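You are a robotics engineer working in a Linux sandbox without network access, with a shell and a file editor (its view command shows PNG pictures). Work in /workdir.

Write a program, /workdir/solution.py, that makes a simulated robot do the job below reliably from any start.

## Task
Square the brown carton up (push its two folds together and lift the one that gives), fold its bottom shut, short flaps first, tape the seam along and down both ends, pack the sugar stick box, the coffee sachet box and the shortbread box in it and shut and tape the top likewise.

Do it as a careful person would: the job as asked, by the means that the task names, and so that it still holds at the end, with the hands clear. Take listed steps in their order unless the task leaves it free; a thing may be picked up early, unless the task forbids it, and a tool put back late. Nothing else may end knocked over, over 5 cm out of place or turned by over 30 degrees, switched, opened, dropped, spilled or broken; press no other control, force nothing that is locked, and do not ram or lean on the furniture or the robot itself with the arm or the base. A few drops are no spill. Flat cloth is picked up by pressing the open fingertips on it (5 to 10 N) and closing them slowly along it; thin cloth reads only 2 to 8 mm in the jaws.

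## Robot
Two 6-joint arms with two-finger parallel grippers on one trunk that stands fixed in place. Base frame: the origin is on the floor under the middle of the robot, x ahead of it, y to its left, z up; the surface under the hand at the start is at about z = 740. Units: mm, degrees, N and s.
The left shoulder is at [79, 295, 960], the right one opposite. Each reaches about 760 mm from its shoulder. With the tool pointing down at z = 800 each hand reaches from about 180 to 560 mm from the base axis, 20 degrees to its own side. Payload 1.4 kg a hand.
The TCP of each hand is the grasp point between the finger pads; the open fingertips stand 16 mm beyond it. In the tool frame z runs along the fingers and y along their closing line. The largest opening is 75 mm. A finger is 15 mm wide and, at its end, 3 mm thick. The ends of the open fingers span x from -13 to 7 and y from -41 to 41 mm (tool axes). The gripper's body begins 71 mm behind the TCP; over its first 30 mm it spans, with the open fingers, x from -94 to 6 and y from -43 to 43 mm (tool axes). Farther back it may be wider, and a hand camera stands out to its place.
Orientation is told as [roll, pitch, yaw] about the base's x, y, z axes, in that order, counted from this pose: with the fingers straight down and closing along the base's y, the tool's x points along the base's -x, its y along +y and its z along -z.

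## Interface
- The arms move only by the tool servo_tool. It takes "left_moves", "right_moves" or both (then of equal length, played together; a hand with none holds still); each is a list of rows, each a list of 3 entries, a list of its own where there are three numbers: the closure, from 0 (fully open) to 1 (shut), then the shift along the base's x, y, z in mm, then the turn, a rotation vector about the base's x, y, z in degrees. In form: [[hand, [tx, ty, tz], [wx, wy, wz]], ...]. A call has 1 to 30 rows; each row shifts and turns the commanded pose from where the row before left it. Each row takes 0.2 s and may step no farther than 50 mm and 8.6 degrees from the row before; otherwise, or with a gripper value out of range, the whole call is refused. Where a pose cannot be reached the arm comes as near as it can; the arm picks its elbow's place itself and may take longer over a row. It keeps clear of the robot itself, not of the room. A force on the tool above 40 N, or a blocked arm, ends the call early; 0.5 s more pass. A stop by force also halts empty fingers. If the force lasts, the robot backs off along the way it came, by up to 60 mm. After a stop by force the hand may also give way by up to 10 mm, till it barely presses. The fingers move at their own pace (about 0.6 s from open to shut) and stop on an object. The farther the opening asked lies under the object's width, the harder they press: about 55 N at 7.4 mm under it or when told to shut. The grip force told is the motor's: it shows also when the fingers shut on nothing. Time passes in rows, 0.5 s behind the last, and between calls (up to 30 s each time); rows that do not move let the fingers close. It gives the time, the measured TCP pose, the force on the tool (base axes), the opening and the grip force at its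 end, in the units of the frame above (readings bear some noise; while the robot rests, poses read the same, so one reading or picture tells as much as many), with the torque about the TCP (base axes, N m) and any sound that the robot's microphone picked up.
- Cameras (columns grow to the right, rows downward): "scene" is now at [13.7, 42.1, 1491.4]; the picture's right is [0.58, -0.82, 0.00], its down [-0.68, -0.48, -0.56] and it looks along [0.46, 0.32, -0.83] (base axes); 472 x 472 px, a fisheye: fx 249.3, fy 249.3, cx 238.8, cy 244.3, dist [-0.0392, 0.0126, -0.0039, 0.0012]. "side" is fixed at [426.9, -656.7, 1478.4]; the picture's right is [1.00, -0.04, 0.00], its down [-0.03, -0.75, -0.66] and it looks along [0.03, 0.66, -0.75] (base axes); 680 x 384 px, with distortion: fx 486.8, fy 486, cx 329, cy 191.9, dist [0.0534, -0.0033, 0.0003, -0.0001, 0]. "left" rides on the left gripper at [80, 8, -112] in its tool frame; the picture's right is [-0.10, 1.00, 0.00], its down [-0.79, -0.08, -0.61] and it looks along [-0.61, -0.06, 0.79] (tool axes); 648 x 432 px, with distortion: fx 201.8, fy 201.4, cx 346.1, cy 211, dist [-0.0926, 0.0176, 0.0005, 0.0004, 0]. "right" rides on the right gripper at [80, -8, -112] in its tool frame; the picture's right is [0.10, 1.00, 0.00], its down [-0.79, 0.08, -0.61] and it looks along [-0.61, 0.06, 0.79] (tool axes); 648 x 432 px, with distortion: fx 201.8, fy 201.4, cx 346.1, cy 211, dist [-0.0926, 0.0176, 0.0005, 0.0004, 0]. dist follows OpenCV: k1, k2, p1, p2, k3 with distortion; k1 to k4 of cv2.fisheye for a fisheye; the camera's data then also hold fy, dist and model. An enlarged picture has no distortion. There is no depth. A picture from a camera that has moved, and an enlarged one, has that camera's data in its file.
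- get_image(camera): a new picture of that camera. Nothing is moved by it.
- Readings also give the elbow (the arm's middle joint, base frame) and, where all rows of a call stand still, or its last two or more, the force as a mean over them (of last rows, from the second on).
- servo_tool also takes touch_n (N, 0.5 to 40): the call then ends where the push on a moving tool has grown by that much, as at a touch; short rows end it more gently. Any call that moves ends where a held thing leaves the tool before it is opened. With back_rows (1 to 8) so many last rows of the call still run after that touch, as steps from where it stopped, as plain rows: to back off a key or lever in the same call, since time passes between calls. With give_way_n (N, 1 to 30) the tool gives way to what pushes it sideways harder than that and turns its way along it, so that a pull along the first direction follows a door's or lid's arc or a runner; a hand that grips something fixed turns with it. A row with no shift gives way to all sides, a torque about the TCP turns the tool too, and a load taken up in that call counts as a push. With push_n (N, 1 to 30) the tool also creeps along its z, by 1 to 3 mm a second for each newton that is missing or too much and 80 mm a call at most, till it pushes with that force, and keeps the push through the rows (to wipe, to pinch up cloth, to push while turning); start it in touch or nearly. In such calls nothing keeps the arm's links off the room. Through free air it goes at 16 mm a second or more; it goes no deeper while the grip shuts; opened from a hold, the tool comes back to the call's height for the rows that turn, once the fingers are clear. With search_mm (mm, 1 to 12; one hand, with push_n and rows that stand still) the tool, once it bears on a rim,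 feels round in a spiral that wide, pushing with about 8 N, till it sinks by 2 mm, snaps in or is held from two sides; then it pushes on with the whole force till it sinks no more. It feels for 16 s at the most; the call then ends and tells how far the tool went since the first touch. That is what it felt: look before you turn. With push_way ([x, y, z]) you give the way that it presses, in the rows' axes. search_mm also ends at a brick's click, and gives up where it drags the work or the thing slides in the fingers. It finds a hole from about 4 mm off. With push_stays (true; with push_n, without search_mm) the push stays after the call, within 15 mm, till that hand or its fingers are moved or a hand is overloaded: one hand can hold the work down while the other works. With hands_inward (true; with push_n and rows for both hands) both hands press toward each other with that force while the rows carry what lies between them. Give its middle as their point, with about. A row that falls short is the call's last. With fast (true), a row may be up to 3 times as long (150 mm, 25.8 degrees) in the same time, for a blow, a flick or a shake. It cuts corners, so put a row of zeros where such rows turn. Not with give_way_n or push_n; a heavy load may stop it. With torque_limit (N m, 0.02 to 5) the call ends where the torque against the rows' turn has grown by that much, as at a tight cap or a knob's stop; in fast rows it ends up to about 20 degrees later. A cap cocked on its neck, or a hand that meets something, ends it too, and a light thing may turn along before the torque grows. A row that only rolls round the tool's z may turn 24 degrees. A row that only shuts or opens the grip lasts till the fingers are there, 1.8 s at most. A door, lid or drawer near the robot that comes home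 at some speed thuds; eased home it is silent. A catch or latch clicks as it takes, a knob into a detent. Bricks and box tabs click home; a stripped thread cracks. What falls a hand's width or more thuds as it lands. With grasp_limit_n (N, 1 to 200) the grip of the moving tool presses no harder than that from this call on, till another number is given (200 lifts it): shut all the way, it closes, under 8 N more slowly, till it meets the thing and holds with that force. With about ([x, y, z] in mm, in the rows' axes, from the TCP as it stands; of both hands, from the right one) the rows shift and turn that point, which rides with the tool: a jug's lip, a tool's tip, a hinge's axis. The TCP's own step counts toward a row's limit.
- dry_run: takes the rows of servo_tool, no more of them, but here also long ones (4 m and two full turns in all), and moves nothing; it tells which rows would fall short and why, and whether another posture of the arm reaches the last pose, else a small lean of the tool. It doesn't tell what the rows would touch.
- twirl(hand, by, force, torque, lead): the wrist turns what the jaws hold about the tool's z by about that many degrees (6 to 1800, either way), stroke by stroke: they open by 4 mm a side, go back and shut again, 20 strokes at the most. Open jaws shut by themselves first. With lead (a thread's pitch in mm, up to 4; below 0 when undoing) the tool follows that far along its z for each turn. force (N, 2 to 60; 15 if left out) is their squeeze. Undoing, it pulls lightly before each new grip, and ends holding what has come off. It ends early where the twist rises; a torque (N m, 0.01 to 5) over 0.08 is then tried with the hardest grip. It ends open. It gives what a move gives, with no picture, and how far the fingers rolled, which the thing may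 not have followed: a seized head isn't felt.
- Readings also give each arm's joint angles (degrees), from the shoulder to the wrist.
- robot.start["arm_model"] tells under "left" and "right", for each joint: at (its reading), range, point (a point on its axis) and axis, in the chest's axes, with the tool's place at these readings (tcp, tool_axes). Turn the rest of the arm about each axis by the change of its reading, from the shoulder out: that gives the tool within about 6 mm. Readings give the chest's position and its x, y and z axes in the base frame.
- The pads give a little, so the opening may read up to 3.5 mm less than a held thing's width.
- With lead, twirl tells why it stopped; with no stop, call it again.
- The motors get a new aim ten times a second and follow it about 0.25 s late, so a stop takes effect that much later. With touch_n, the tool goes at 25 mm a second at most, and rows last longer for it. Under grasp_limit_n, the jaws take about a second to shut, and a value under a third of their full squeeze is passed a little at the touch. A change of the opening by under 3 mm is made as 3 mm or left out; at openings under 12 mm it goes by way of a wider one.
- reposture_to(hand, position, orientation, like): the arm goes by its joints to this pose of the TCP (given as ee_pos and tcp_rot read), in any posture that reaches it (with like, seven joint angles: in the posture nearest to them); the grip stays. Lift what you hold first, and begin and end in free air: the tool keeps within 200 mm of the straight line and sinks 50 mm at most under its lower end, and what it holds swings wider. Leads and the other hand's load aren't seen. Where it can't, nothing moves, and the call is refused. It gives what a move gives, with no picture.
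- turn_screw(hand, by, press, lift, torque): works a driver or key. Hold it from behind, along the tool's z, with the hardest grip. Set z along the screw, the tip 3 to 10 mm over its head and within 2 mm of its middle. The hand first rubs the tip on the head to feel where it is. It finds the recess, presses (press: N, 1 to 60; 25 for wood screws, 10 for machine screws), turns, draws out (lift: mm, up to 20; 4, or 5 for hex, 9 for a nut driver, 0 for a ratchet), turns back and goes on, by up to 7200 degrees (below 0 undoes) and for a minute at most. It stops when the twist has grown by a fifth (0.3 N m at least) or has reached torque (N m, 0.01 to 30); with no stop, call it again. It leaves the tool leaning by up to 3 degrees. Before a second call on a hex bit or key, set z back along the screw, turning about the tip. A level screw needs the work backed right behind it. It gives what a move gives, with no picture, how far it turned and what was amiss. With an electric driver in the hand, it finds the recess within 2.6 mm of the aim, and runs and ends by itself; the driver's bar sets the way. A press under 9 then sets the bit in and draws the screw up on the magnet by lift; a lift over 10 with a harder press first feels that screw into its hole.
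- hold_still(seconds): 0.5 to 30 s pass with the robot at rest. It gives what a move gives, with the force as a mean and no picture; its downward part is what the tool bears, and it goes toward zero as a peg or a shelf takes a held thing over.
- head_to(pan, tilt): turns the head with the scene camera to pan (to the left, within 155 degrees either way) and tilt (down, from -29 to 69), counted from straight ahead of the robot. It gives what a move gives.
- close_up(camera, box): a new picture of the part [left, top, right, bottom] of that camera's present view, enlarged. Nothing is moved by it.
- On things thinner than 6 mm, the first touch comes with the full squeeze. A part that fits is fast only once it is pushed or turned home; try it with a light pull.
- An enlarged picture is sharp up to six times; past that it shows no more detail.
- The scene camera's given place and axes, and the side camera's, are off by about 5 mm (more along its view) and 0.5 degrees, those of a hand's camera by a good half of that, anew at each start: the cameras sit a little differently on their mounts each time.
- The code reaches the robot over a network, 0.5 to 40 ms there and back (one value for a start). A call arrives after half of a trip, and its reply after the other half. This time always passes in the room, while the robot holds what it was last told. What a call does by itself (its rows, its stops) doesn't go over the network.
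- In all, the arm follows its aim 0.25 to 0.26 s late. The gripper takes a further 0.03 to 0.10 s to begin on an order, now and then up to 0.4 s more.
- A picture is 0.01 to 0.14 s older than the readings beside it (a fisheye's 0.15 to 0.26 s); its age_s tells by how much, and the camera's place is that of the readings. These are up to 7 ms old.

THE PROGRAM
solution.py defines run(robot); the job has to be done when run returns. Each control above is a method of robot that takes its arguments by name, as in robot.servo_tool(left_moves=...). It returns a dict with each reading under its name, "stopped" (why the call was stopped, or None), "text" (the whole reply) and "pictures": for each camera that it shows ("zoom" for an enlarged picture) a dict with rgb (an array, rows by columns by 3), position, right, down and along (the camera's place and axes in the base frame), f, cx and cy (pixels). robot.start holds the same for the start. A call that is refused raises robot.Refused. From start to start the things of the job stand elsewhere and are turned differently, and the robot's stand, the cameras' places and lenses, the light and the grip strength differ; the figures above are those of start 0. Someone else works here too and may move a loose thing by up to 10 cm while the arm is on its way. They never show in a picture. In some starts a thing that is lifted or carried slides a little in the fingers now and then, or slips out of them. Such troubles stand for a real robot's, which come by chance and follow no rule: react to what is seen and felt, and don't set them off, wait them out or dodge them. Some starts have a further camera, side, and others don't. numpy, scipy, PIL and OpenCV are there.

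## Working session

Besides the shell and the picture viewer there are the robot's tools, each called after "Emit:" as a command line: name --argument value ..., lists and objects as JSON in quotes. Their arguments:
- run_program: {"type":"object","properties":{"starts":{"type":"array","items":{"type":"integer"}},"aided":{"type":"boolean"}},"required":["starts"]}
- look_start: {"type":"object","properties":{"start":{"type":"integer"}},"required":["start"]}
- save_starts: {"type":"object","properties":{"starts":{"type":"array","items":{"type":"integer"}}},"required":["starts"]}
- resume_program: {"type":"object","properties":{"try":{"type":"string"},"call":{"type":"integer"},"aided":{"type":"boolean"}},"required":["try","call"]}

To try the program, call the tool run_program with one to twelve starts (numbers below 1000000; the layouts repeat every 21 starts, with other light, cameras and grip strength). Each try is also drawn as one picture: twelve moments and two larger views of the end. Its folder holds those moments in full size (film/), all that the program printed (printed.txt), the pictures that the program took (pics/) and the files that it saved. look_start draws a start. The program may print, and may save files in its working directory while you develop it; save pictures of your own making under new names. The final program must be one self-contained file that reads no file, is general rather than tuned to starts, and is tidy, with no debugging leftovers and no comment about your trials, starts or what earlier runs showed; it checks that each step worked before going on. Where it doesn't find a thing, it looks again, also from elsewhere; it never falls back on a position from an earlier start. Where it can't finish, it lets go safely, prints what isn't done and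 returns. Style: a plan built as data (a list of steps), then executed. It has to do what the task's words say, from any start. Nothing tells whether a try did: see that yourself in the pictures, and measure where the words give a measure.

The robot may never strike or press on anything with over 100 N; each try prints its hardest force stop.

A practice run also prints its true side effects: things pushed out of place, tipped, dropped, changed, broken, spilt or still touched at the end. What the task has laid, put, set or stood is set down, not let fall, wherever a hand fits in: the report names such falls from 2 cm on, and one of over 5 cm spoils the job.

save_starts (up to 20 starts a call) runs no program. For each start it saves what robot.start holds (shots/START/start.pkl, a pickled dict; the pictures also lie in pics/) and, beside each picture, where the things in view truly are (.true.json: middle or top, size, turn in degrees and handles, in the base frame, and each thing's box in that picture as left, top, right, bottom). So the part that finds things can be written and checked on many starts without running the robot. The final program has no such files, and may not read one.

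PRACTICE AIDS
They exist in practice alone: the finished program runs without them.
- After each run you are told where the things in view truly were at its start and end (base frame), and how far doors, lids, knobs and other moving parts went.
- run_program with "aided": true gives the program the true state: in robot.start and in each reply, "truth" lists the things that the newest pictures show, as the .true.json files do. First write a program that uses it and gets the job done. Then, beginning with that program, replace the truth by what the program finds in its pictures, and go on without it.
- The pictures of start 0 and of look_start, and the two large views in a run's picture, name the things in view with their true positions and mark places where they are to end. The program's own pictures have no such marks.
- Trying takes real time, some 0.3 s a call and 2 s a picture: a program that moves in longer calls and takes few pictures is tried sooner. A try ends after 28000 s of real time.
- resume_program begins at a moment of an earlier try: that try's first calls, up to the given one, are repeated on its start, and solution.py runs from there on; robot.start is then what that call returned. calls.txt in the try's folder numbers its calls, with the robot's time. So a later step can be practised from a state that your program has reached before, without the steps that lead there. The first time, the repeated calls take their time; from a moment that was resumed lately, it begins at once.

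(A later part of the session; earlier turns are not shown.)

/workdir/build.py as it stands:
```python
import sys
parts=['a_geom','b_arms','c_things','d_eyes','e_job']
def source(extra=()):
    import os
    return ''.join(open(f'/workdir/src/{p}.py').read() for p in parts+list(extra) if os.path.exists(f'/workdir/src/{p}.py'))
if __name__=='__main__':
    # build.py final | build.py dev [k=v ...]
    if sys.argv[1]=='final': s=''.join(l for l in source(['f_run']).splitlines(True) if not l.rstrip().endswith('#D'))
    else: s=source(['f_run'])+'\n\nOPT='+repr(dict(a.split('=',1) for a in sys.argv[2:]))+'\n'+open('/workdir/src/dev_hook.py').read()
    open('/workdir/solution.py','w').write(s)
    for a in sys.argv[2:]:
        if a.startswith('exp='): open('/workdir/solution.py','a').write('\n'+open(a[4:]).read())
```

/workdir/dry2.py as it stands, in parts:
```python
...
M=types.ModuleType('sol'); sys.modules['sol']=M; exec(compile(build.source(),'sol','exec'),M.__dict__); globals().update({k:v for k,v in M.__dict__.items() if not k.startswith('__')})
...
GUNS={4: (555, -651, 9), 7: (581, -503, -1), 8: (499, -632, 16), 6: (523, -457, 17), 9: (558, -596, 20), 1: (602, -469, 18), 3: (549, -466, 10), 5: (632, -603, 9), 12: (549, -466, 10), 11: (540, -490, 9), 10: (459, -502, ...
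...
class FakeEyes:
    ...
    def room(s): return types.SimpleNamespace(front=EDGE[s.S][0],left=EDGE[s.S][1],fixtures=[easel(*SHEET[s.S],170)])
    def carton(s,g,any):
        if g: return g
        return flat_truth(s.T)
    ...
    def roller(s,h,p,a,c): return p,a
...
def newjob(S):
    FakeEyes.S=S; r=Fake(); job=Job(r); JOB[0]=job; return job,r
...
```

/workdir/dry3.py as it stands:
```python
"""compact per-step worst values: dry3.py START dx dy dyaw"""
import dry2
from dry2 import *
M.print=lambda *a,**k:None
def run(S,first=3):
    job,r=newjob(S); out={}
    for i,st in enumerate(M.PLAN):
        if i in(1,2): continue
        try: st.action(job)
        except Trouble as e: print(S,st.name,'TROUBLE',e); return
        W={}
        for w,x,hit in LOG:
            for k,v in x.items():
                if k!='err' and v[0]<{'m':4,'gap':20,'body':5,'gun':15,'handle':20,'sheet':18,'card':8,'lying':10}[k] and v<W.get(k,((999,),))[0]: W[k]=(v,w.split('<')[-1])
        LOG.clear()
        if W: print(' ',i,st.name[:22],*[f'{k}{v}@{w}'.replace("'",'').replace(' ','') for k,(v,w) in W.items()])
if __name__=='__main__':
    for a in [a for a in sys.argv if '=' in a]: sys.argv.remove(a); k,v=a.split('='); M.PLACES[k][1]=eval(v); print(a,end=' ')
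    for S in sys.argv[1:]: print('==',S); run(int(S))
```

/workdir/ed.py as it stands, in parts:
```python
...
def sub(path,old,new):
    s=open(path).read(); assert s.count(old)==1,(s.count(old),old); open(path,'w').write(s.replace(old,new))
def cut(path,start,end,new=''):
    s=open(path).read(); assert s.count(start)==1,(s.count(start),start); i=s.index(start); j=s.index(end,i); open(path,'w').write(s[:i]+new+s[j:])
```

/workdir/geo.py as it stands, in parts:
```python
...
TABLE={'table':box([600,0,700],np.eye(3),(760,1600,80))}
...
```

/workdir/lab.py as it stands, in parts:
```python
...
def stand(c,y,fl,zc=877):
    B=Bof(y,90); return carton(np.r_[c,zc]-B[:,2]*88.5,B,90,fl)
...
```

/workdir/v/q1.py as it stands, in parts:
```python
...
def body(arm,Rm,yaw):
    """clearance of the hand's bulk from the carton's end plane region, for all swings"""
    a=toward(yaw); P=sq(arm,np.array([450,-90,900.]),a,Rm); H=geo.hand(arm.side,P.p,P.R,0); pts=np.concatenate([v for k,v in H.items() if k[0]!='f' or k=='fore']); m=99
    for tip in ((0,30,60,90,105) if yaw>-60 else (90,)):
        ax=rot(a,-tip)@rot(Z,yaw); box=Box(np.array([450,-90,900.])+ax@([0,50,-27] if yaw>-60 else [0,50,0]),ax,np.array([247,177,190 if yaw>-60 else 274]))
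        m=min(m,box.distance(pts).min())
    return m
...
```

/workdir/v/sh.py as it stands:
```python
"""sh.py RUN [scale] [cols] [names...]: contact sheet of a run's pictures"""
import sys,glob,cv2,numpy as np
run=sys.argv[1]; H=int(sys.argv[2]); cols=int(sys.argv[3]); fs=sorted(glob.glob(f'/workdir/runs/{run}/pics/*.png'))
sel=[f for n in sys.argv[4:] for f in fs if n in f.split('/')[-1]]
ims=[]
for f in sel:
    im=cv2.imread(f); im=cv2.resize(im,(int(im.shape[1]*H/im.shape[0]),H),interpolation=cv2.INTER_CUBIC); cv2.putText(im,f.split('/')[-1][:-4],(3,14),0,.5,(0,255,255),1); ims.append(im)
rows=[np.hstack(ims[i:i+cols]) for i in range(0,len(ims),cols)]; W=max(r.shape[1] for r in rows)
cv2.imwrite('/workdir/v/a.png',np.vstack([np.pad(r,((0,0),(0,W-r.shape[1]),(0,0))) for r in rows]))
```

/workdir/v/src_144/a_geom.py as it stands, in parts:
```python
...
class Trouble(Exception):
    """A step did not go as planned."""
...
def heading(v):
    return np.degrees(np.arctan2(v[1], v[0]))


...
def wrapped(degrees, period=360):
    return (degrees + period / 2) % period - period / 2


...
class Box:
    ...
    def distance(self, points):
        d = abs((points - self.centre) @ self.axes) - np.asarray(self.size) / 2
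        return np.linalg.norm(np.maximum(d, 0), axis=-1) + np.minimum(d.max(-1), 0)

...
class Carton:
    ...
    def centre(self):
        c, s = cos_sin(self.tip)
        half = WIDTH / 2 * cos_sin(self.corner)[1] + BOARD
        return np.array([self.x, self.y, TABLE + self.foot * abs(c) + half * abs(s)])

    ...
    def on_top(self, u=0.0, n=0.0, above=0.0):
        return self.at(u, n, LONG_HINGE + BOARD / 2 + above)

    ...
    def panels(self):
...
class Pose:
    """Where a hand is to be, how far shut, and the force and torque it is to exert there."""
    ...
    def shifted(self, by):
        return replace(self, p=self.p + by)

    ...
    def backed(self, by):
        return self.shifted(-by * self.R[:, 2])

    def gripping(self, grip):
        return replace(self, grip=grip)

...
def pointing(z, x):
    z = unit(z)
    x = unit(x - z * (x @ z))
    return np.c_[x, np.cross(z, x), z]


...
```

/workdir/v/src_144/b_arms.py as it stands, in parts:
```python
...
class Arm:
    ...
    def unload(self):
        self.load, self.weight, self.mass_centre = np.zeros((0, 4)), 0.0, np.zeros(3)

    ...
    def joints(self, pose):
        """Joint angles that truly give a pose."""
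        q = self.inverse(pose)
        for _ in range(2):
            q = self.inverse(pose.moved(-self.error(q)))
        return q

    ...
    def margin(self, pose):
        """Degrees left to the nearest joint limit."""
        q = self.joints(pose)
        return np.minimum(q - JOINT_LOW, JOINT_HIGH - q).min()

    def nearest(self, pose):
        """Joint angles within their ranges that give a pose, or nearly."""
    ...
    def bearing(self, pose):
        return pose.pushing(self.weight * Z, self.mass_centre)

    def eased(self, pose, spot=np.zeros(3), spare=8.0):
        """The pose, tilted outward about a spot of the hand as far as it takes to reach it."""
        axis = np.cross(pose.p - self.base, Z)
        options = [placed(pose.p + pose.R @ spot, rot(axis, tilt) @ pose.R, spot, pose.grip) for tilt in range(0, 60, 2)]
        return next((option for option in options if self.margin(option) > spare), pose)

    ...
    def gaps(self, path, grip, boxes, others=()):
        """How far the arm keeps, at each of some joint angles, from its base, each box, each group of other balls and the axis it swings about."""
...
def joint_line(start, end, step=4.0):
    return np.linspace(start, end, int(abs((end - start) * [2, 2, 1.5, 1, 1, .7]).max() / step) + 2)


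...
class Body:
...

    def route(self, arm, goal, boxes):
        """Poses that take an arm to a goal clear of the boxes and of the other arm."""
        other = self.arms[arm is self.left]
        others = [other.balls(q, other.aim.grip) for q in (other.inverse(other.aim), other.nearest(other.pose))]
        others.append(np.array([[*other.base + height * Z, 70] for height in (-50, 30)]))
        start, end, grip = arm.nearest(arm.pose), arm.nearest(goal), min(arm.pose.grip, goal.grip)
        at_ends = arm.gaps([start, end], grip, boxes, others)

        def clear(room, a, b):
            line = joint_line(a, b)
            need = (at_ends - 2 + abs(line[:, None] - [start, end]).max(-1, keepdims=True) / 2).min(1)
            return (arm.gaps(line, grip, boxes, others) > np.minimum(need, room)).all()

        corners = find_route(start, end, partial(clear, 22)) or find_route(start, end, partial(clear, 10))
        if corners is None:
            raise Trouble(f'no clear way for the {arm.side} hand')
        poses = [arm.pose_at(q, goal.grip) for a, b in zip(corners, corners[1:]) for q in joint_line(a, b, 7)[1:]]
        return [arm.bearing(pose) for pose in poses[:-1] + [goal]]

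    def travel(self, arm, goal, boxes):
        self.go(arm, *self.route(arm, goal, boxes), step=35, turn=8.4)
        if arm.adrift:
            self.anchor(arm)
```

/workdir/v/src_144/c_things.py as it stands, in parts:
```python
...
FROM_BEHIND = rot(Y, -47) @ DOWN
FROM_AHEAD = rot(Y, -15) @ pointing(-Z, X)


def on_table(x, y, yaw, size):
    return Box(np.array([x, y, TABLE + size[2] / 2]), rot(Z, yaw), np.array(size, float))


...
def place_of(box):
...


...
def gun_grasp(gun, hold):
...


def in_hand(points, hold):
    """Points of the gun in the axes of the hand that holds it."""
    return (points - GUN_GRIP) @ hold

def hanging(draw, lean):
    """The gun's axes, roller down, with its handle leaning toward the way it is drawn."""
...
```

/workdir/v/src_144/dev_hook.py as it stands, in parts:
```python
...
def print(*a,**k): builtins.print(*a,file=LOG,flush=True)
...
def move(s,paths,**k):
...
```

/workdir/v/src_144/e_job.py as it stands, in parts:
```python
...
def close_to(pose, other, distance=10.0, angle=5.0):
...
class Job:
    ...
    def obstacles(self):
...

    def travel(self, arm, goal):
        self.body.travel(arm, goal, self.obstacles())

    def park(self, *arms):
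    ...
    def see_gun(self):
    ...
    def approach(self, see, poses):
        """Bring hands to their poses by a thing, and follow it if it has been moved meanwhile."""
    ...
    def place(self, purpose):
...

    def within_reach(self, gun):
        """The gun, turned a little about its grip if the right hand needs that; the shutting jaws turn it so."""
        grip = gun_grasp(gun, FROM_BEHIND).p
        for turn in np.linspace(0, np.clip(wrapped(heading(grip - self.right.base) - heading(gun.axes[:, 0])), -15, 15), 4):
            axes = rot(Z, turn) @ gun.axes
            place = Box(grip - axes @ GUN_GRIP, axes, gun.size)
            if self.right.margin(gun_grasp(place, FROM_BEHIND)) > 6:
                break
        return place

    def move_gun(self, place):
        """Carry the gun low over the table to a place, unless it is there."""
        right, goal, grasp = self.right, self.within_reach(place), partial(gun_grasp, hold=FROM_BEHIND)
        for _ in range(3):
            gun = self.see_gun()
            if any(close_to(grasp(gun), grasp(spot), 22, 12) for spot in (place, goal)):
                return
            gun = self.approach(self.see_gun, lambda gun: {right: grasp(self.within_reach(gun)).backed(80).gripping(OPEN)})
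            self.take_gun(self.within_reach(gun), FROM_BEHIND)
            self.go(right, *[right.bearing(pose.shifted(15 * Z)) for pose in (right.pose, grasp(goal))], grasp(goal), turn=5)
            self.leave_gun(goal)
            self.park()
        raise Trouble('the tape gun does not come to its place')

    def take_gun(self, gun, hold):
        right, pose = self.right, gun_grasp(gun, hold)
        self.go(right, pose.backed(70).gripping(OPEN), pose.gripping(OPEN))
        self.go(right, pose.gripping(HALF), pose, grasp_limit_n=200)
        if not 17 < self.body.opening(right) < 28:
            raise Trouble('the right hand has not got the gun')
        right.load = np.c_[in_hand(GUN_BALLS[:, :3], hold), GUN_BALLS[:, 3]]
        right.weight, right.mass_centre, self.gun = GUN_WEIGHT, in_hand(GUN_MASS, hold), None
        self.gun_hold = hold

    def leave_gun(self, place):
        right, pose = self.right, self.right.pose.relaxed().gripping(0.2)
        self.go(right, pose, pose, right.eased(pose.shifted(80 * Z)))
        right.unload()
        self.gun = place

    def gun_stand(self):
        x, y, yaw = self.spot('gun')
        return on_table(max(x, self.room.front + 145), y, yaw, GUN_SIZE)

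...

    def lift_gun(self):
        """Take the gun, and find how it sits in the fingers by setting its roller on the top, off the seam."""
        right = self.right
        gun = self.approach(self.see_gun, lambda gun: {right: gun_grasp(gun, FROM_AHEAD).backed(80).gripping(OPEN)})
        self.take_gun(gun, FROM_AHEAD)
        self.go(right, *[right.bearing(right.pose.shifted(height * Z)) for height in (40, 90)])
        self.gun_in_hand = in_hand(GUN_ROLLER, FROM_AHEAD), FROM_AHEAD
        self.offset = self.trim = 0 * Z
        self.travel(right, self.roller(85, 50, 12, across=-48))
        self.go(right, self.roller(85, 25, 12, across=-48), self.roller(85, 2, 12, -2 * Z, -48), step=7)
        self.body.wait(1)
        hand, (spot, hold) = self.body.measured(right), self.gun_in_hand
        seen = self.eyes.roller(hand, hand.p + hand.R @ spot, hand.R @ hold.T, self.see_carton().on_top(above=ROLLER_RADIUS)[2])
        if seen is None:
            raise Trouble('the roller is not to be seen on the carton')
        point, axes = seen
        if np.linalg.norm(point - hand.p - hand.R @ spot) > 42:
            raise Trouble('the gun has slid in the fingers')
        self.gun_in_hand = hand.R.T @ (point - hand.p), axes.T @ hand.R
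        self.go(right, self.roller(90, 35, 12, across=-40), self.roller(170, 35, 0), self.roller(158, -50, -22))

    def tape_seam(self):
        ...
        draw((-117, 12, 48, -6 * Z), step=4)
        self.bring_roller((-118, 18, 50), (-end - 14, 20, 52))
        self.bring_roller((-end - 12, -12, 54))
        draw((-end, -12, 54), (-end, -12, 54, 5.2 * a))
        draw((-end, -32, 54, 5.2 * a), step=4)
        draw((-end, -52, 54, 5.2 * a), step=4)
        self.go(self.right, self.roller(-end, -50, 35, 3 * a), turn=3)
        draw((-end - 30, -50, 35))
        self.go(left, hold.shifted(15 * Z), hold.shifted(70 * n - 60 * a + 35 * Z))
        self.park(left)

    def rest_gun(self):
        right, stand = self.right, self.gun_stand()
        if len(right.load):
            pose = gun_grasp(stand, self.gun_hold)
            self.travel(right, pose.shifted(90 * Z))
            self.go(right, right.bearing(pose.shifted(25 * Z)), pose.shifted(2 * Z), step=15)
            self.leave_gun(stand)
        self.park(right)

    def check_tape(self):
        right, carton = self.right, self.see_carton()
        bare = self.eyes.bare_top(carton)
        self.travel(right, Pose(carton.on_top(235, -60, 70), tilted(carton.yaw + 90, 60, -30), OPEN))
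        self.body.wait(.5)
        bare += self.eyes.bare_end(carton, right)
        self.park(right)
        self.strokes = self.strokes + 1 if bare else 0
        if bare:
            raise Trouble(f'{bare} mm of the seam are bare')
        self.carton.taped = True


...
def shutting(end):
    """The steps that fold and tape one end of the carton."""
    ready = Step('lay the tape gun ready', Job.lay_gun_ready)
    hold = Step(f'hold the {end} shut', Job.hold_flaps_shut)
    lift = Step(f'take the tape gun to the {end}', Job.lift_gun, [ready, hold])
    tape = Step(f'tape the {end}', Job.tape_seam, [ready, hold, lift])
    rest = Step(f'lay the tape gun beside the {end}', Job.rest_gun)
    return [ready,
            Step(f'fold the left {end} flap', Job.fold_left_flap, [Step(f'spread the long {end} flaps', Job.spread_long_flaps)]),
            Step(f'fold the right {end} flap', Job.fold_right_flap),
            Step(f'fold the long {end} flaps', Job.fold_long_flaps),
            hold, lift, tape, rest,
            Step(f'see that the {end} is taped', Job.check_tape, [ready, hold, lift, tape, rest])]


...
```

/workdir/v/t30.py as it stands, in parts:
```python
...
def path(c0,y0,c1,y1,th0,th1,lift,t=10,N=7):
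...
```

```bash
cd /workdir && python3 v/sh.py 130_start17 450 3 782_z 783_z 786_s && cat dry2.py | head -70
```

```text
"""offline run of the plan with a fake robot and perfect eyes"""
import sys,json,glob,types,warnings; sys.path.insert(0,'/workdir'); warnings.simplefilter('ignore')
import build,numpy as np
from scipy.spatial import cKDTree
import geo
M=types.ModuleType('sol'); sys.modules['sol']=M; exec(compile(build.source(),'sol','exec'),M.__dict__); globals().update({k:v for k,v in M.__dict__.items() if not k.startswith('__')})
np.set_printoptions(precision=1,suppress=True,linewidth=200)
EDGE=dict(enumerate([(250,735),(260,520),(200,600),(245,530),(295,440),(330,530),(240,600),(210,620),(340,470),(205,500),(265,550),(225,520),(300,520),(205,600),(340,540),(270,500),(270,500),(200,520),(230,600),(215,600),(270,460)]))
SHEET=dict(enumerate([(752,-93,7),(731,-120,8),(725,-31,2),(801,-100,0),(773,-264,0),(854,-290,-2),(750,2,12),(702,-40,-10),(763,-284,8),(771,-163,2),(695,-166,6),(736,-113,-8),(795,-100,0),(681,-148,1),(851,-219,12),(771,-132,3),(665,-91,4),(561,-203,-6),(749,-178,2),(707,-278,0),(768,-215,10)]))
GUNS={4: (555, -651, 9), 7: (581, -503, -1), 8: (499, -632, 16), 6: (523, -457, 17), 9: (558, -596, 20), 1: (602, -469, 18), 3: (549, -466, 10), 5: (632, -603, 9), 12: (549, -466, 10), 11: (540, -490, 9), 10: (459, -502, -10), 14: (624, -615, 37), 13: (449, -516, 10), 15: (613, -579, -1), 16: (453, -605, 5), 17: (528, -543, 3), 18: (619, -524, 4), 19: (474, -510, 14), 20: (537, -660, -12), 0: (614, -422, 4), 2: (427, -492, 31)}
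def truth(s):
    T={}
    for f in glob.glob(f'/workdir/shots/{s}/pics/*.true.json'):
        for t in json.load(open(f))['things']: T[t['name']]=t
    return T
def flat_truth(T):
    if 'brown carton left wall' in T and 'brown carton right wall' in T:
        l,r=[np.array(T['brown carton '+k+' wall']['centre']) for k in ('left','right')]; c=(l+r)/2
        return Carton(c[0],c[1],heading(r-l),90.,2.)
    for side,u in (('front',-85),('left',-120),('right',120),('back',85)):
        for end,t in (('bottom',-92),('top',92)):
            k=f'brown carton {side} {end} flap'
            if k in T:
                yaw=wrapped(heading(T[k]['axis'])+90,180)-90; c=np.array(T[k]['centre'])-u*toward(yaw)-t*toward(yaw+90); return Carton(c[0],c[1],yaw,90.,2.)
class FakeEyes:
    S=1
    def __init__(s,body): s.T=truth(s.S)
    def room(s): return types.SimpleNamespace(front=EDGE[s.S][0],left=EDGE[s.S][1],fixtures=[easel(*SHEET[s.S],170)])
    def carton(s,g,any):
        if g: return g
        return flat_truth(s.T)
    def goods(s,g,c,any): return {k:g[k] or on_table(*s.T[k]['centre'][:2],s.T[k]['yaw'],GOODS[k]) for k in g}
    def gun(s,g,any): return g or on_table(*GUNS[s.S],GUN_SIZE)
    def bare_top(s,c): return 0
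    def bare_end(s,c,a): return 0
    def shows_inside(s,c,n): return n not in JOB[0].goods
    def roller(s,h,p,a,c): return p,a
    def __getattr__(s,n): return lambda *a,**k: True
RealEyes=M.Eyes; M.Eyes=FakeEyes
def gap(L,R):
    A=geo.hand('left',L.p,L.R,75*(1-L.grip)); B=geo.hand('right',R.p,R.R,75*(1-R.grip)); fat=lambda k:16 if k in('wrist','fore') else 0
    if np.linalg.norm(L.p-R.p)>520: return (99,)
    return min((round(cKDTree(P).query(Q)[0].min()-fat(k)-fat(m)),k,m) for k,P in A.items() for m,Q in B.items())
class Fake:
    class Refused(Exception): pass
    def __init__(s):
        s.t=0; s.start={'text':'','stopped':None,'pictures':{}}
        for h,p in (('left',[330,220,1000]),('right',[270,-60,960])): s.start.update({h+'_joint angles':[0]*7,h+'_ee_pos':p,h+'_tcp_rot':[0,0,0],h+'_grip_width':75})
    def servo_tool(s,**k):
        s.t+=.5+.2*max(len(k.get(h+'_moves',[])) for h in ('left','right')); return dict(s.start,text='heard: rip, snap')
    def hold_still(s,seconds): s.t+=seconds; return s.start
    def reposture_to(s,**k): return s.start
import os
LOG=[]; CHECK=True; FING='FING' in os.environ
_move=Body.move
def line():
    f=sys._getframe(2); out=[]
    while f:
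        if f.f_code.co_filename=='sol' and f.f_code.co_name not in('go','move','travel'): out.append(f'{f.f_code.co_name}:{f.f_lineno}')
        f=f.f_back
    return '<'.join(out[:2])
def move(s,paths,**k):
    job=JOB[0]; where=line(); cur={a:a.pose for a in s.arms}; aim={a:a.aim for a in s.arms}; worst={'m':(99,),'gap':(99,),'body':(99,),'err':(0,),'gun':(99,),'handle':(99,),'sheet':(99,),'card':(99,),'lying':(99,)}; hit={}
    for i in range(max(map(len,paths.values()))):
        for a,p in paths.items():
            q=p[min(i,len(p)-1)]; m=a.margin(q); worst['m']=min(worst['m'],(round(m),a.side,i,'q%d'%np.argmin(np.minimum(a.joints(q)-JOINT_LOW,JOINT_HIGH-a.joints(q)))))
            pass
            prev=aim[a]; cur[a]=q; aim[a]=a.command(q); worst['err']=max(worst['err'],(round(np.linalg.norm(aim[a].p-q.p)),a.side))
            mid=Pose((prev.p+aim[a].p)/2,turned(turn_between(prev.R,aim[a].R)/2)@prev.R)
            worst['m']=min(worst['m'],(round(a.margin(aim[a])),a.side,i,'cmd'),(round(a.margin(mid)),a.side,i,'mid'))
```

View /workdir/v/a.png

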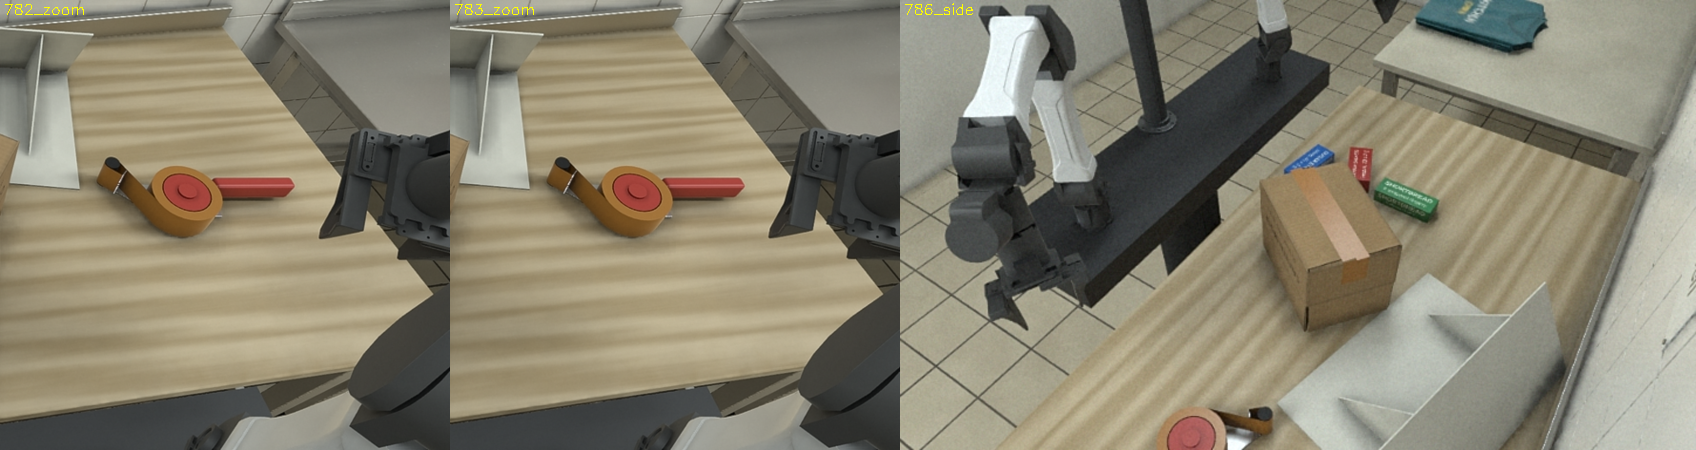

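```bash
cd /workdir && cat > v/w1.py <<'E'
import sys; sys.path.insert(0,'/workdir')
from dry2 import *
M.print=lambda *a,**k:None
def way(job,table):
    right=job.right; stand=job.gun_stand(); c=job.carton
    start=gun_grasp(stand,FROM_AHEAD); yaw=heading(stand.axes[:,0])
    end=c.on_top(190,0)+ (GUN_GRIP-GUN_ROLLER)@hanging(-c.a,0).T
    out=[]
    for share,turn,pitch in table:
        axes=rot(Z,yaw+turn*(c.yaw+270-yaw))@rot(Y,pitch)
        p=start.p+share*(end-start.p); low=((GUN_BALLS[:,:3]-GUN_GRIP)@axes[2]-GUN_BALLS[:,3]).min()
        out.append(Pose(np.r_[p[:2],TABLE+28-low],axes@FROM_AHEAD))
    return out
TAB=eval(sys.argv[1])
for S in map(int,sys.argv[2:]):
  for floored in (False,True):
    job,r=newjob(S); job.room=job.eyes.room(); job.carton=replace(job.place('taping'),floored=floored,flaps=dict.fromkeys(SIDES,90.)); job.gun=None; job.goods={}
    right=job.right; right.load=np.c_[in_hand(GUN_BALLS[:,:3],FROM_AHEAD),GUN_BALLS[:,3]]
    job.gun_in_hand=in_hand(GUN_ROLLER,FROM_AHEAD),FROM_AHEAD
    W=way(job,TAB)+[job.roller(190,35,0),job.roller(85,35,12,across=-48)]
    print(S,floored,job.gun_stand().centre[:2],job.carton.centre)
    prev=None
    for p in W:
        q=right.joints(p); g=right.gaps(joint_line(prev if prev is not None else q,q),SHUT,[*job.room.fixtures,*job.carton.panels()]).min(0); prev=q
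        print('  ',p.p.round(),q.round(),'m',round(right.margin(p)),'col,shelf,table,sheet',g[:4].round(),'carton',g[4:-1].min().round())
E
python3 v/w1.py "((0,0,0),(0,.25,0),(.05,.5,5),(.3,.7,30),(.6,.85,60),(1,1,90))" 1 17
```

```text
1 False [ 455. -422.] [440. -80. 877.]
   [ 445. -470.  800.] [-36.  42.  93.  45.  75.  89.] m 29 col,shelf,table,sheet [172. 194.  28. 178.] carton 110.0
   [ 445. -470.  800.] [-32.  59.  62.  69.  79.  47.] m 19 col,shelf,table,sheet [170. 191.  25. 178.] carton 48.0
   [ 454. -457.  811.] [-24.  64.  48.  78.  88.  11.] m 10 col,shelf,table,sheet [171. 141.  26. 284.] carton 61.0
   [ 498. -391.  884.] [-12.  37.  77.  52.  87. -12.] m 36 col,shelf,table,sheet [170. 141.  27. 243.] carton 129.0
   [ 551. -312.  948.] [ -7.  23.  92.  26.  66. -27.] m 61 col,shelf,table,sheet [173. 164.  20. 233.] carton 85.0
   [ 621. -207.  971.] [ -4.  35.  88.  -6.  35. -23.] m 33 col,shelf,table,sheet [174. 271.  21. 108.] carton 44.0
   [ 623. -205. 1151.] [ -3.  38.  42.  37.  35. -23.] m 11 col,shelf,table,sheet [173. 282.  28. 108.] carton 49.0
   [ 476. -164. 1154.] [  4.  -5.  99.  17.  45. -28.] m 43 col,shelf,table,sheet [173. 282. 208. 197.] carton 20.0
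1 True [ 455. -422.] [440.  -80.  792.8]
   [ 445. -470.  800.] [-36.  42.  93.  45.  75.  89.] m 29 col,shelf,table,sheet [172. 194.  28. 178.] carton 109.0
   [ 445. -470.  800.] [-32.  59.  62.  69.  79.  47.] m 19 col,shelf,table,sheet [170. 191.  25. 178.] carton 47.0
   [ 454. -457.  811.] [-24.  64.  48.  78.  88.  11.] m 10 col,shelf,table,sheet [171. 141.  26. 284.] carton 61.0
   [ 498. -391.  884.] [-12.  37.  77.  52.  87. -12.] m 36 col,shelf,table,sheet [170. 141.  27. 243.] carton 152.0
   [ 551. -312.  948.] [ -7.  23.  92.  26.  66. -27.] m 61 col,shelf,table,sheet [173. 164.  20. 233.] carton 85.0
   [ 621. -207.  971.] [ -4.  35.  88.  -6.  35. -23.] m 33 col,shelf,table,sheet [174. 271.  21. 108.] carton 44.0
   [ 623. -205. 1067.] [ -3.  32.  71.  14.  35. -23.] m 33 col,shelf,table,sheet [174. 285.  28. 108.] carton 49.0
   [ 476. -164. 1069.] [  4.  -5. 118.  -3.  45. -28.] m 43 col,shelf,table,sheet [175. 281. 124. 154.] carton 20.0
17 False [ 385. -490.] [ 378. -162.  877.]
   [ 367. -535.  800.] [-50.  38. 102.  42.  75.  85.] m 33 col,shelf,table,sheet [173. 130.  28.  33.] carton 90.0
   [ 367. -535.  800.] [-47.  51.  77.  63.  79.  44.] m 25 col,shelf,table,sheet [170. 130.  25.  33.] carton 23.0
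   [ 374. -525.  811.] [-38.  53.  69.  68.  88.  11.] m 20 col,shelf,table,sheet [139.  87.  27. 134.] carton 20.0
   [ 411. -476.  884.] [-27.  25.  95.  45.  87. -12.] m 43 col,shelf,table,sheet [136.  83.  28. 140.] carton 100.0
   [ 455. -416.  948.] [-23.   6. 113.  21.  66. -27.] m 62 col,shelf,table,sheet [150.  87.  22. 134.] carton 78.0
   [ 514. -337.  971.] [-21.  12. 122. -17.  34. -23.] m 32 col,shelf,table,sheet [164. 173.  19.  33.] carton 49.0
   [ 517. -335. 1151.] [-20.   6.  87.  24.  35. -23.] m 33 col,shelf,table,sheet [164. 240.  28.  33.] carton 49.0
   [ 388. -252. 1154.] [ -9. -29. 116.  23.  48. -26.] m 46 col,shelf,table,sheet [164. 243. 208. 122.] carton 20.0
17 True [ 385. -490.] [ 378.  -162.   792.8]
   [ 367. -535.  800.] [-50.  38. 102.  42.  75.  85.] m 33 col,shelf,table,sheet [173. 130.  28.  33.] carton 89.0
   [ 367. -535.  800.] [-47.  51.  77.  63.  79.  44.] m 25 col,shelf,table,sheet [170. 130.  25.  33.] carton 22.0
   [ 374. -525.  811.] [-38.  53.  69.  68.  88.  11.] m 20 col,shelf,table,sheet [139.  87.  27. 134.] carton 18.0
   [ 411. -476.  884.] [-27.  25.  95.  45.  87. -12.] m 43 col,shelf,table,sheet [136.  83.  28. 140.] carton 100.0
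   [ 455. -416.  948.] [-23.   6. 113.  21.  66. -27.] m 62 col,shelf,table,sheet [150.  87.  22. 134.] carton 76.0
   [ 514. -337.  971.] [-21.  12. 122. -17.  34. -23.] m 32 col,shelf,table,sheet [164. 173.  19.  33.] carton 49.0
   [ 517. -335. 1067.] [-20.   6. 106.   5.  35. -23.] m 33 col,shelf,table,sheet [164. 240.  28.  33.] carton 49.0
   [ 388. -252. 1069.] [ -9. -32. 137.   5.  48. -26.] m 38 col,shelf,table,sheet [148. 189. 124.  80.] carton 20.0
```

```bash
cd /workdir && cat > v/p1.py <<'E'
import sys; sys.path.insert(0,'/workdir')
from ed import *
sub(B,'''    def route(self, arm, goal, boxes):
        """Poses that take an arm to a goal clear of the boxes and of the other arm."""''','''    def route(self, arm, origin, goal, boxes):
        """Poses that take an arm from one pose to another, clear of the boxes and of the other arm."""''')
sub(B,"start, end, grip = arm.nearest(arm.pose), arm.nearest(goal), min(arm.pose.grip, goal.grip)","start, end, grip = arm.nearest(origin), arm.nearest(goal), min(origin.grip, goal.grip)")
sub(B,'''    def travel(self, arm, goal, boxes):
        self.go(arm, *self.route(arm, goal, boxes), step=35, turn=8.4)''','''    def travel(self, arm, goals, boxes):
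        self.go(arm, *[pose for leg in zip([arm.pose, *goals], goals) for pose in self.route(arm, *leg, boxes)], step=35, turn=8.4)''')
sub(J,'''    def travel(self, arm, goal):
        self.body.travel(arm, goal, self.obstacles())''','''    def travel(self, arm, *goals):
        self.body.travel(arm, goals, self.obstacles())''')
sub(T,'''FROM_AHEAD = rot(Y, -15) @ pointing(-Z, X)
''','''FROM_AHEAD = rot(Y, -15) @ pointing(-Z, X)
GUN_HOLDS = FROM_BEHIND, rot(Y, -20) @ DOWN, FROM_AHEAD, rot(Y, 18) @ pointing(-Z, X)
''')
cut(J,'    def within_reach(self, gun):','    def take_gun(self, gun, hold):','''    def within_reach(self, gun):
        """The gun, turned a little about its grip if the right hand needs that; the shutting jaws turn it so."""
        grip = gun_grasp(gun, FROM_BEHIND).p
        for turn in np.linspace(0, np.clip(wrapped(heading(grip - self.right.base) - heading(gun.axes[:, 0])), -15, 15), 4):
            axes = rot(Z, turn) @ gun.axes
            place = Box(grip - axes @ GUN_GRIP, axes, gun.size)
            margin = self.right.margin(gun_grasp(place, FROM_BEHIND))
            if margin > 6:
                break
        return place if margin > 0 else gun

    def carrying(self, gun, goal):
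        """The hold by which the right hand gets the gun nearest to a goal in one go, and the places on its way."""
        right, others, options = self.right, [box for box in self.obstacles() if box is not gun], []

        def room(place):
            balls = place.centre + GUN_BALLS[:, :3] @ place.axes.T
            return min((other.distance(balls) - GUN_BALLS[:, 3]).min() for other in others)

        def feasible(place, hold):
            pose = gun_grasp(place, hold)
            return (right.margin(pose) > 0 and room(place) > min(room(gun), room(goal), 8) - 6
                    and right.gaps([right.joints(pose)], HALF, others).min() > -5)

        start, end = np.array(place_of(self.within_reach(gun))), np.array(place_of(goal))
        turn = wrapped(end[2] - start[2])
        for hold, haste, turn in product(GUN_HOLDS, (1, 3), (turn, turn - np.copysign(360, turn))):
            way, places = np.r_[(end - start)[:2], turn], []
            for share in np.minimum(np.outer(np.linspace(0, 1, 13), (haste, haste, 1)), 1):
                place = on_table(*(start + share * way), GUN_SIZE)
                if not feasible(place, hold):
                    break
                places, left = places + [place], abs((1 - share) * way) @ (.3, .3, 1)
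            if len(places) > 2:
                options.append((left + abs(turn) / 100, hold, places))
        if not options:
            raise Trouble('the tape gun cannot be taken where it is')
        return min(options, key=lambda option: option[0])[1:]

    def move_gun(self, place):
        """Carry the gun low over the table to a place, unless it is there."""
        right, goal = self.right, self.within_reach(place)

        def waiting(gun):
            hold, places = self.carrying(gun, goal)
            return {right: right.eased(gun_grasp(places[0], hold).backed(80).gripping(OPEN), spare=3)}

        for _ in range(4):
            gun = self.see_gun()
            if any(close_to(gun_grasp(gun, DOWN), gun_grasp(spot, DOWN), 22, 12) for spot in (place, goal)):
                return
            hold, places = self.carrying(self.approach(self.see_gun, waiting), goal)
            self.take_gun(places[0], hold)
            self.go(right, *[right.bearing(gun_grasp(spot, hold).shifted(15 * Z)) for spot in places[::2] + places[-1:]], turn=5)
            self.leave_gun(places[-1])
            self.park()
        raise Trouble('the tape gun does not come to its place')

''')
cut(J,'    def leave_gun(self, place):','    def gun_stand(self):','''    def leave_gun(self, place):
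        right, pose = self.right, gun_grasp(place, self.gun_hold)
        self.go(right, right.bearing(pose.shifted(15 * Z)), pose.shifted(Z), step=15)
        self.go(right, *[pose.gripping(.2)] * 2, right.eased(pose.gripping(.2).shifted(80 * Z)))
        right.unload()
        self.gun = place

''')
sub(J,'''    def lift_gun(self):
''','''    def gun_way(self):
        """Poses that swing the gun round and upright low over the table, and then raise it by the carton's right end."""
        stand, load, end = self.gun_stand(), self.right.load, self.roller(190, 35, 0)
        start, yaw, poses = gun_grasp(stand, FROM_AHEAD).p, heading(stand.axes[:, 0]), []
        for swung in np.linspace(0, 1, 7):
            raised = max(0, 1.5 * swung - .5)
            R = rot(Z, yaw + swung * (self.carton.yaw + 270 - yaw)) @ rot(Y, 90 * raised) @ FROM_AHEAD
            poses.append(Pose(np.r_[(start + raised * (end.p - start))[:2], TABLE + 32 + (load[:, 3] - load[:, :3] @ R[2]).max()], R))
        return poses + [end]

    def lift_gun(self):
''')
sub(J,'''        self.go(right, *[right.bearing(right.pose.shifted(height * Z)) for height in (40, 90)])
''','')
sub(J,'''        self.travel(right, self.roller(85, 50, 12, across=-48))
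''','''        self.travel(right, *self.gun_way(), self.roller(85, 35, 12, across=-48))
''')
sub(J,'''        self.go(left, hold.shifted(15 * Z), hold.shifted(70 * n - 60 * a + 35 * Z))
        self.park(left)
''','''        self.move({left: [hold.shifted(15 * Z), hold.shifted(70 * n - 60 * a + 35 * Z)],
                   self.right: [self.roller(-end - 30, -50, 35), self.roller(-end - 30, 40, 35)]})
''')
cut(J,'    def rest_gun(self):','    def check_tape(self):','''    def rest_gun(self):
        """Lay the gun on its stand, by the way it came if it is upright."""
        right, stand = self.right, self.gun_stand()
        if len(right.load):
            upright = abs(right.pose.R[2, 2]) < .5
            self.travel(right, *self.gun_way()[::-1] if upright else [gun_grasp(stand, self.gun_hold).shifted(32 * Z)])
            self.leave_gun(stand)

    def clear_away(self):
        self.rest_gun()
        self.park(self.right, self.left)

''')
sub(J,"Job.rest_gun)\n","Job.clear_away)\n")
E
python3 v/p1.py && cat ed.py && grep -n "\.route(\|\.travel(" dry*.py src/dev_hook.py; sed -n 70,140p dry2.py; time python3 dry3.py 1 14 17 20 2 5 2>&1 | grep "==\|TROUBLE\|^  \(4\|8\|13\|14\|15\|22\|27\|28\|29\|31\) "
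```

```text
G,B,T,E,J,R=['/workdir/src/'+p+'.py' for p in ('a_geom','b_arms','c_things','d_eyes','e_job','f_run')]
def sub(path,old,new):
    s=open(path).read(); assert s.count(old)==1,(s.count(old),old); open(path,'w').write(s.replace(old,new))
def cut(path,start,end,new=''):
    s=open(path).read(); assert s.count(start)==1,(s.count(start),start); i=s.index(start); j=s.index(end,i); open(path,'w').write(s[:i]+new+s[j:])
            worst['m']=min(worst['m'],(round(a.margin(aim[a])),a.side,i,'cmd'),(round(a.margin(mid)),a.side,i,'mid'))
            worst['body']=min(worst['body'],(round(min(geo.body(a.side,x.p,x.R) for x in (q,aim[a]))),a.side))
            if job.room:
                B=a.balls(a.nearest(q),q.grip); worst['sheet']=min(worst['sheet'],(round((job.room.fixtures[0].distance(B[:,:3])-B[:,3]).min()),a.side))
                if job.gun and 'gun' not in where: worst['lying']=min(worst['lying'],(round((cKDTree(job.gun.centre+GUN_BALLS[:,:3]@job.gun.axes.T).query(B[:,:3])[0]-30-B[:,3]).min()),a.side),(round(min(b.distance(np.concatenate(gun_outline(job.gun.centre,job.gun.axes))).min() for b in job.carton.panels())),'carton'))
                if job.carton: worst['card']=min(worst['card'],(round(min(job.room.fixtures[0].distance(b.points()).min() for b in job.carton.panels())),))
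            if CHECK and job.carton and not (s.opening(a)<6 and q.grip==1 and s.holding.get(a)):
                Hn=geo.hand(a.side,q.p,q.R,75*(1-q.grip))
                for j,b in enumerate(job.carton.panels()):
                    for nm,P in Hn.items():
                        d=b.distance(P).min()
                        if nm[0]=='f' and nm!='fore':
                            if FING and d<2: key=f'{a.side[0]}F/{SIDES[j//3][0]}{"Wud"[j%3]}'; hit[key]=min(hit.get(key,99),round(d))
                        elif d<5: key=f'{a.side[0]}{nm}/{SIDES[j//3][0]}{"Wud"[j%3]}'; hit[key]=min(hit.get(key,99),round(d))
        if CHECK:
            worst['gap']=min(worst['gap'],gap(aim[s.left],aim[s.right]))
            if len(s.right.load):
                G=s.right.load; P=cur[s.right].p+G[:,:3]@cur[s.right].R.T; L=cur[s.left]
                worst['gun']=min(worst['gun'],(round((cKDTree(np.concatenate(list(geo.hand('left',L.p,L.R,75*(1-L.grip)).values()))).query(P)[0]-G[:,3]).min()),))
                pl=s.left.chain(s.left.joints(L))[2]; Q=np.r_[np.linspace(pl[1],pl[2],15),np.linspace(pl[2],pl[3],15)]
                worst['handle']=min(worst['handle'],(round((cKDTree(Q).query(P)[0]-G[:,3]).min()-36),))
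    LOG.append((where,worst,hit)); _move(s,paths,**k)
REAL=(Body.measured,Body.opening); Body.move=move; Body.holding={}
Body.measured=lambda s,a:a.pose.relaxed() if a.pose else Pose(np.array(s.reading[a.side+'_ee_pos'],float),DOWN,0)
def opening(s,a):
    f=sys._getframe(1).f_code.co_name
    return {'shut_on_flap':2.8,'take_gun':21.8,'take_box':50,'bend':2.8,'idle':2.8 if a.aim and a.aim.grip==1 else 75}.get(f,75)
Body.opening=opening
JOB=[None]
Body.resync=lambda s,a,g,f=Body.resync: f(s,a,g) if a.pose is None else None
_drag=Job.drag_nearer
def drag(job,name):
    P=[]; go=job.go
    def spy(arm,*p,**k): P.append(p[0].p+p[0].R@TIP); go(arm,*p,**k)
    job.go=spy; _drag(job,name); job.go=go; b=job.goods[name]; d=(P[-1]-P[0])*[1,1,0]; e=(P[0]-b.centre)*[1,1,0]; r=np.linalg.norm(e)
    w=np.exp(-np.linalg.norm(d)/60); e2=unit(unit(e)*w+unit(d)*(1-w)); c=P[-1]-e2*r
    job.goods[name]=on_table(c[0],c[1],heading(e2),b.size); print('    drag',name,b.centre[:2],'->',c[:2])
Job.drag_nearer=drag
_put=Job.put_box
def put(job,name,place,lean): print('    carry',name,job.box_in_hand[1].centre[:2],'->',place.centre[:2],round(heading(place.axes[:,0]))); _put(job,name,place,lean)
Job.put_box=put
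def show():
    for w,x,hit in LOG:
        out=[f'{k}{v}' for k,v in x.items() if (v[0]>95 if k=='err' else v[0]<{'m':4,'gap':35,'body':5,'gun':20,'handle':25,'sheet':25,'card':8,'lying':10}[k])]
        if out or hit: print('   ',w,*out,hit or '')
    LOG.clear()
def newjob(S):
    FakeEyes.S=S; r=Fake(); job=Job(r); JOB[0]=job; return job,r
def run(S,upto=99,quiet=False):
    job,r=newjob(S)
    for st in M.PLAN[:upto]:
        name=st.name
        try: st.action(job)
        except Trouble as e: show(); print(S,name,'TROUBLE',e); return
        show()
        if not quiet: print(S,name,'t=%.0f'%r.t)
if __name__=='__main__':
    for S in sys.argv[2:]: run(int(S),int(sys.argv[1]),len(sys.argv)>3)
== 1
== 14
14 lay the tape gun ready TROUBLE the tape gun cannot be taken where it is
== 17
  8 lay the tape gun ready sheet(16,right)@lay_gun_ready:1802
  27 take the tape gun to t sheet(17,right)@lift_gun:1971
  31 put the tape gun back sheet(16,right)@put_gun_back:1805
== 20
== 2
== 5
  13 take the tape gun to t m(2,right,12,cmd)@lift_gun:1960
  15 lay the tape gun besid m(2,right,66,cmd)@clear_away:2024
  27 take the tape gun to t m(2,right,12,cmd)@lift_gun:1960
  29 lay the tape gun besid m(2,right,66,cmd)@clear_away:2024
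real	3m42.462s
user	3m42.444s
sys	0m0.105s
```

```bash
cd /workdir && cat > v/w2.py <<'E'
import sys; sys.path.insert(0,'/workdir')
from dry2 import *
import time
M.print=lambda *a,**k:None
for S in range(21):
    job,r=newjob(S); job.room=job.eyes.room(); job.carton=replace(job.place('folding'),floored=False); job.goods={}
    right=job.right; job.gun=gun=on_table(*GUNS[S],GUN_SIZE); out=[]
    for a,b in ((gun,job.gun_stand()),(job.gun_stand(),gun)):
        job.gun=a; goal=job.within_reach(b); t=time.time()
        try:
            h,P=job.carrying(a,goal); out.append(([i for i,x in enumerate(GUN_HOLDS) if x is h][0],len(P),round(min(right.margin(gun_grasp(p,h)) for p in P)),round(time.time()-t,1)))
        except Trouble as e: out.append(('X',round(right.margin(gun_grasp(job.within_reach(a),FROM_BEHIND)))))
    job.carton=replace(job.place('taping'),floored=False,flaps=dict.fromkeys(SIDES,90.)); job.gun=None
    right.load=np.c_[in_hand(GUN_BALLS[:,:3],FROM_AHEAD),GUN_BALLS[:,3]]; job.gun_in_hand=in_hand(GUN_ROLLER,FROM_AHEAD),FROM_AHEAD
    W=job.gun_way(); Q=[right.joints(p) for p in W]
    g=np.min([right.gaps(joint_line(a,b),SHUT,[*job.room.fixtures,*job.carton.panels()]).min(0) for a,b in zip(Q,Q[1:])],0)
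    print(S,out,'way',[round(right.margin(p)) for p in W],g[:4].round(),g[4:-1].min().round())
E
python3 v/w2.py
```

```text
0 [(0, 13, 26, 0.1), (0, 13, 26, 0.1)] way [29, 26, 11, 28, 51, 63, 33, 11] [170. 172.  27. 128.] 31.0
1 [(0, 13, 26, 0.1), (0, 13, 26, 0.2)] way [29, 26, 11, 28, 51, 63, 33, 11] [170. 172.  27. 108.] 31.0
2 [(0, 13, 26, 0.2), (0, 13, 26, 0.2)] way [29, 26, 11, 28, 51, 63, 33, 11] [170. 172.  27.  96.] 31.0
3 [(0, 13, 26, 0.1), (0, 13, 26, 0.2)] way [29, 26, 11, 28, 51, 63, 33, 11] [170. 172.  27. 156.] 31.0
4 [(0, 13, 26, 0.1), (0, 13, 26, 0.1)] way [29, 26, 11, 28, 51, 63, 33, 11] [170. 172.  27. 132.] 31.0
5 [(0, 13, 16, 0.1), (0, 13, 16, 0.1)] way [27, 23, 4, 24, 50, 62, 33, 11] [170. 192.  27. 203.] 33.0
6 [(0, 13, 26, 0.1), (0, 13, 26, 0.2)] way [29, 26, 11, 28, 51, 63, 33, 11] [170. 172.  27. 153.] 31.0
7 [(0, 13, 26, 0.1), (0, 13, 26, 0.2)] way [29, 26, 12, 28, 51, 65, 33, 15] [170. 169.  27.  44.] 31.0
8 [(0, 13, 29, 0.2), (0, 13, 29, 0.2)] way [26, 21, -7, 23, 48, 61, 33, 11] [170. 176.  27. 116.] 35.0
9 [(0, 13, 26, 0.1), (0, 13, 26, 0.1)] way [29, 26, 11, 28, 51, 63, 33, 11] [170. 172.  27. 132.] 31.0
10 [(0, 13, 26, 0.1), (0, 13, 26, 0.2)] way [29, 26, 11, 28, 51, 63, 33, 11] [170. 172.  27.  70.] 31.0
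11 [(0, 13, 26, 0.1), (0, 13, 26, 0.2)] way [29, 26, 11, 28, 51, 63, 33, 11] [170. 172.  27.  84.] 31.0
12 [(0, 13, 26, 0.1), (0, 13, 26, 0.2)] way [29, 26, 11, 28, 51, 63, 33, 11] [170. 172.  27. 151.] 31.0
13 [(0, 13, 26, 0.2), (0, 13, 26, 0.2)] way [29, 26, 11, 28, 51, 63, 33, 11] [170. 172.  27.  53.] 31.0
14 [('X', -89), (0, 7, 10, 0.1)] way [26, 21, -7, 23, 48, 61, 33, 11] [170. 176.  27. 198.] 35.0
15 [(0, 13, 26, 0.1), (0, 13, 26, 0.1)] way [29, 26, 11, 28, 51, 63, 33, 11] [170. 172.  27. 134.] 31.0
16 [(0, 13, 26, 0.1), (0, 13, 26, 0.2)] way [29, 26, 11, 28, 51, 64, 33, 14] [170. 170.  27.  50.] 31.0
17 [(0, 13, 19, 0.1), (0, 13, 19, 0.2)] way [33, 31, 19, 36, 56, 57, 33, 33] [165. 109.  28.  34.] 22.0
18 [(0, 13, 26, 0.1), (0, 13, 26, 0.1)] way [29, 26, 11, 28, 51, 63, 33, 11] [170. 172.  27. 113.] 31.0
19 [(0, 13, 26, 0.1), (0, 13, 26, 0.2)] way [29, 26, 11, 28, 51, 63, 33, 11] [170. 172.  27.  75.] 31.0
20 [(0, 13, 26, 0.1), (0, 13, 26, 0.1)] way [29, 26, 11, 28, 51, 63, 33, 11] [170. 172.  27. 129.] 31.0
```

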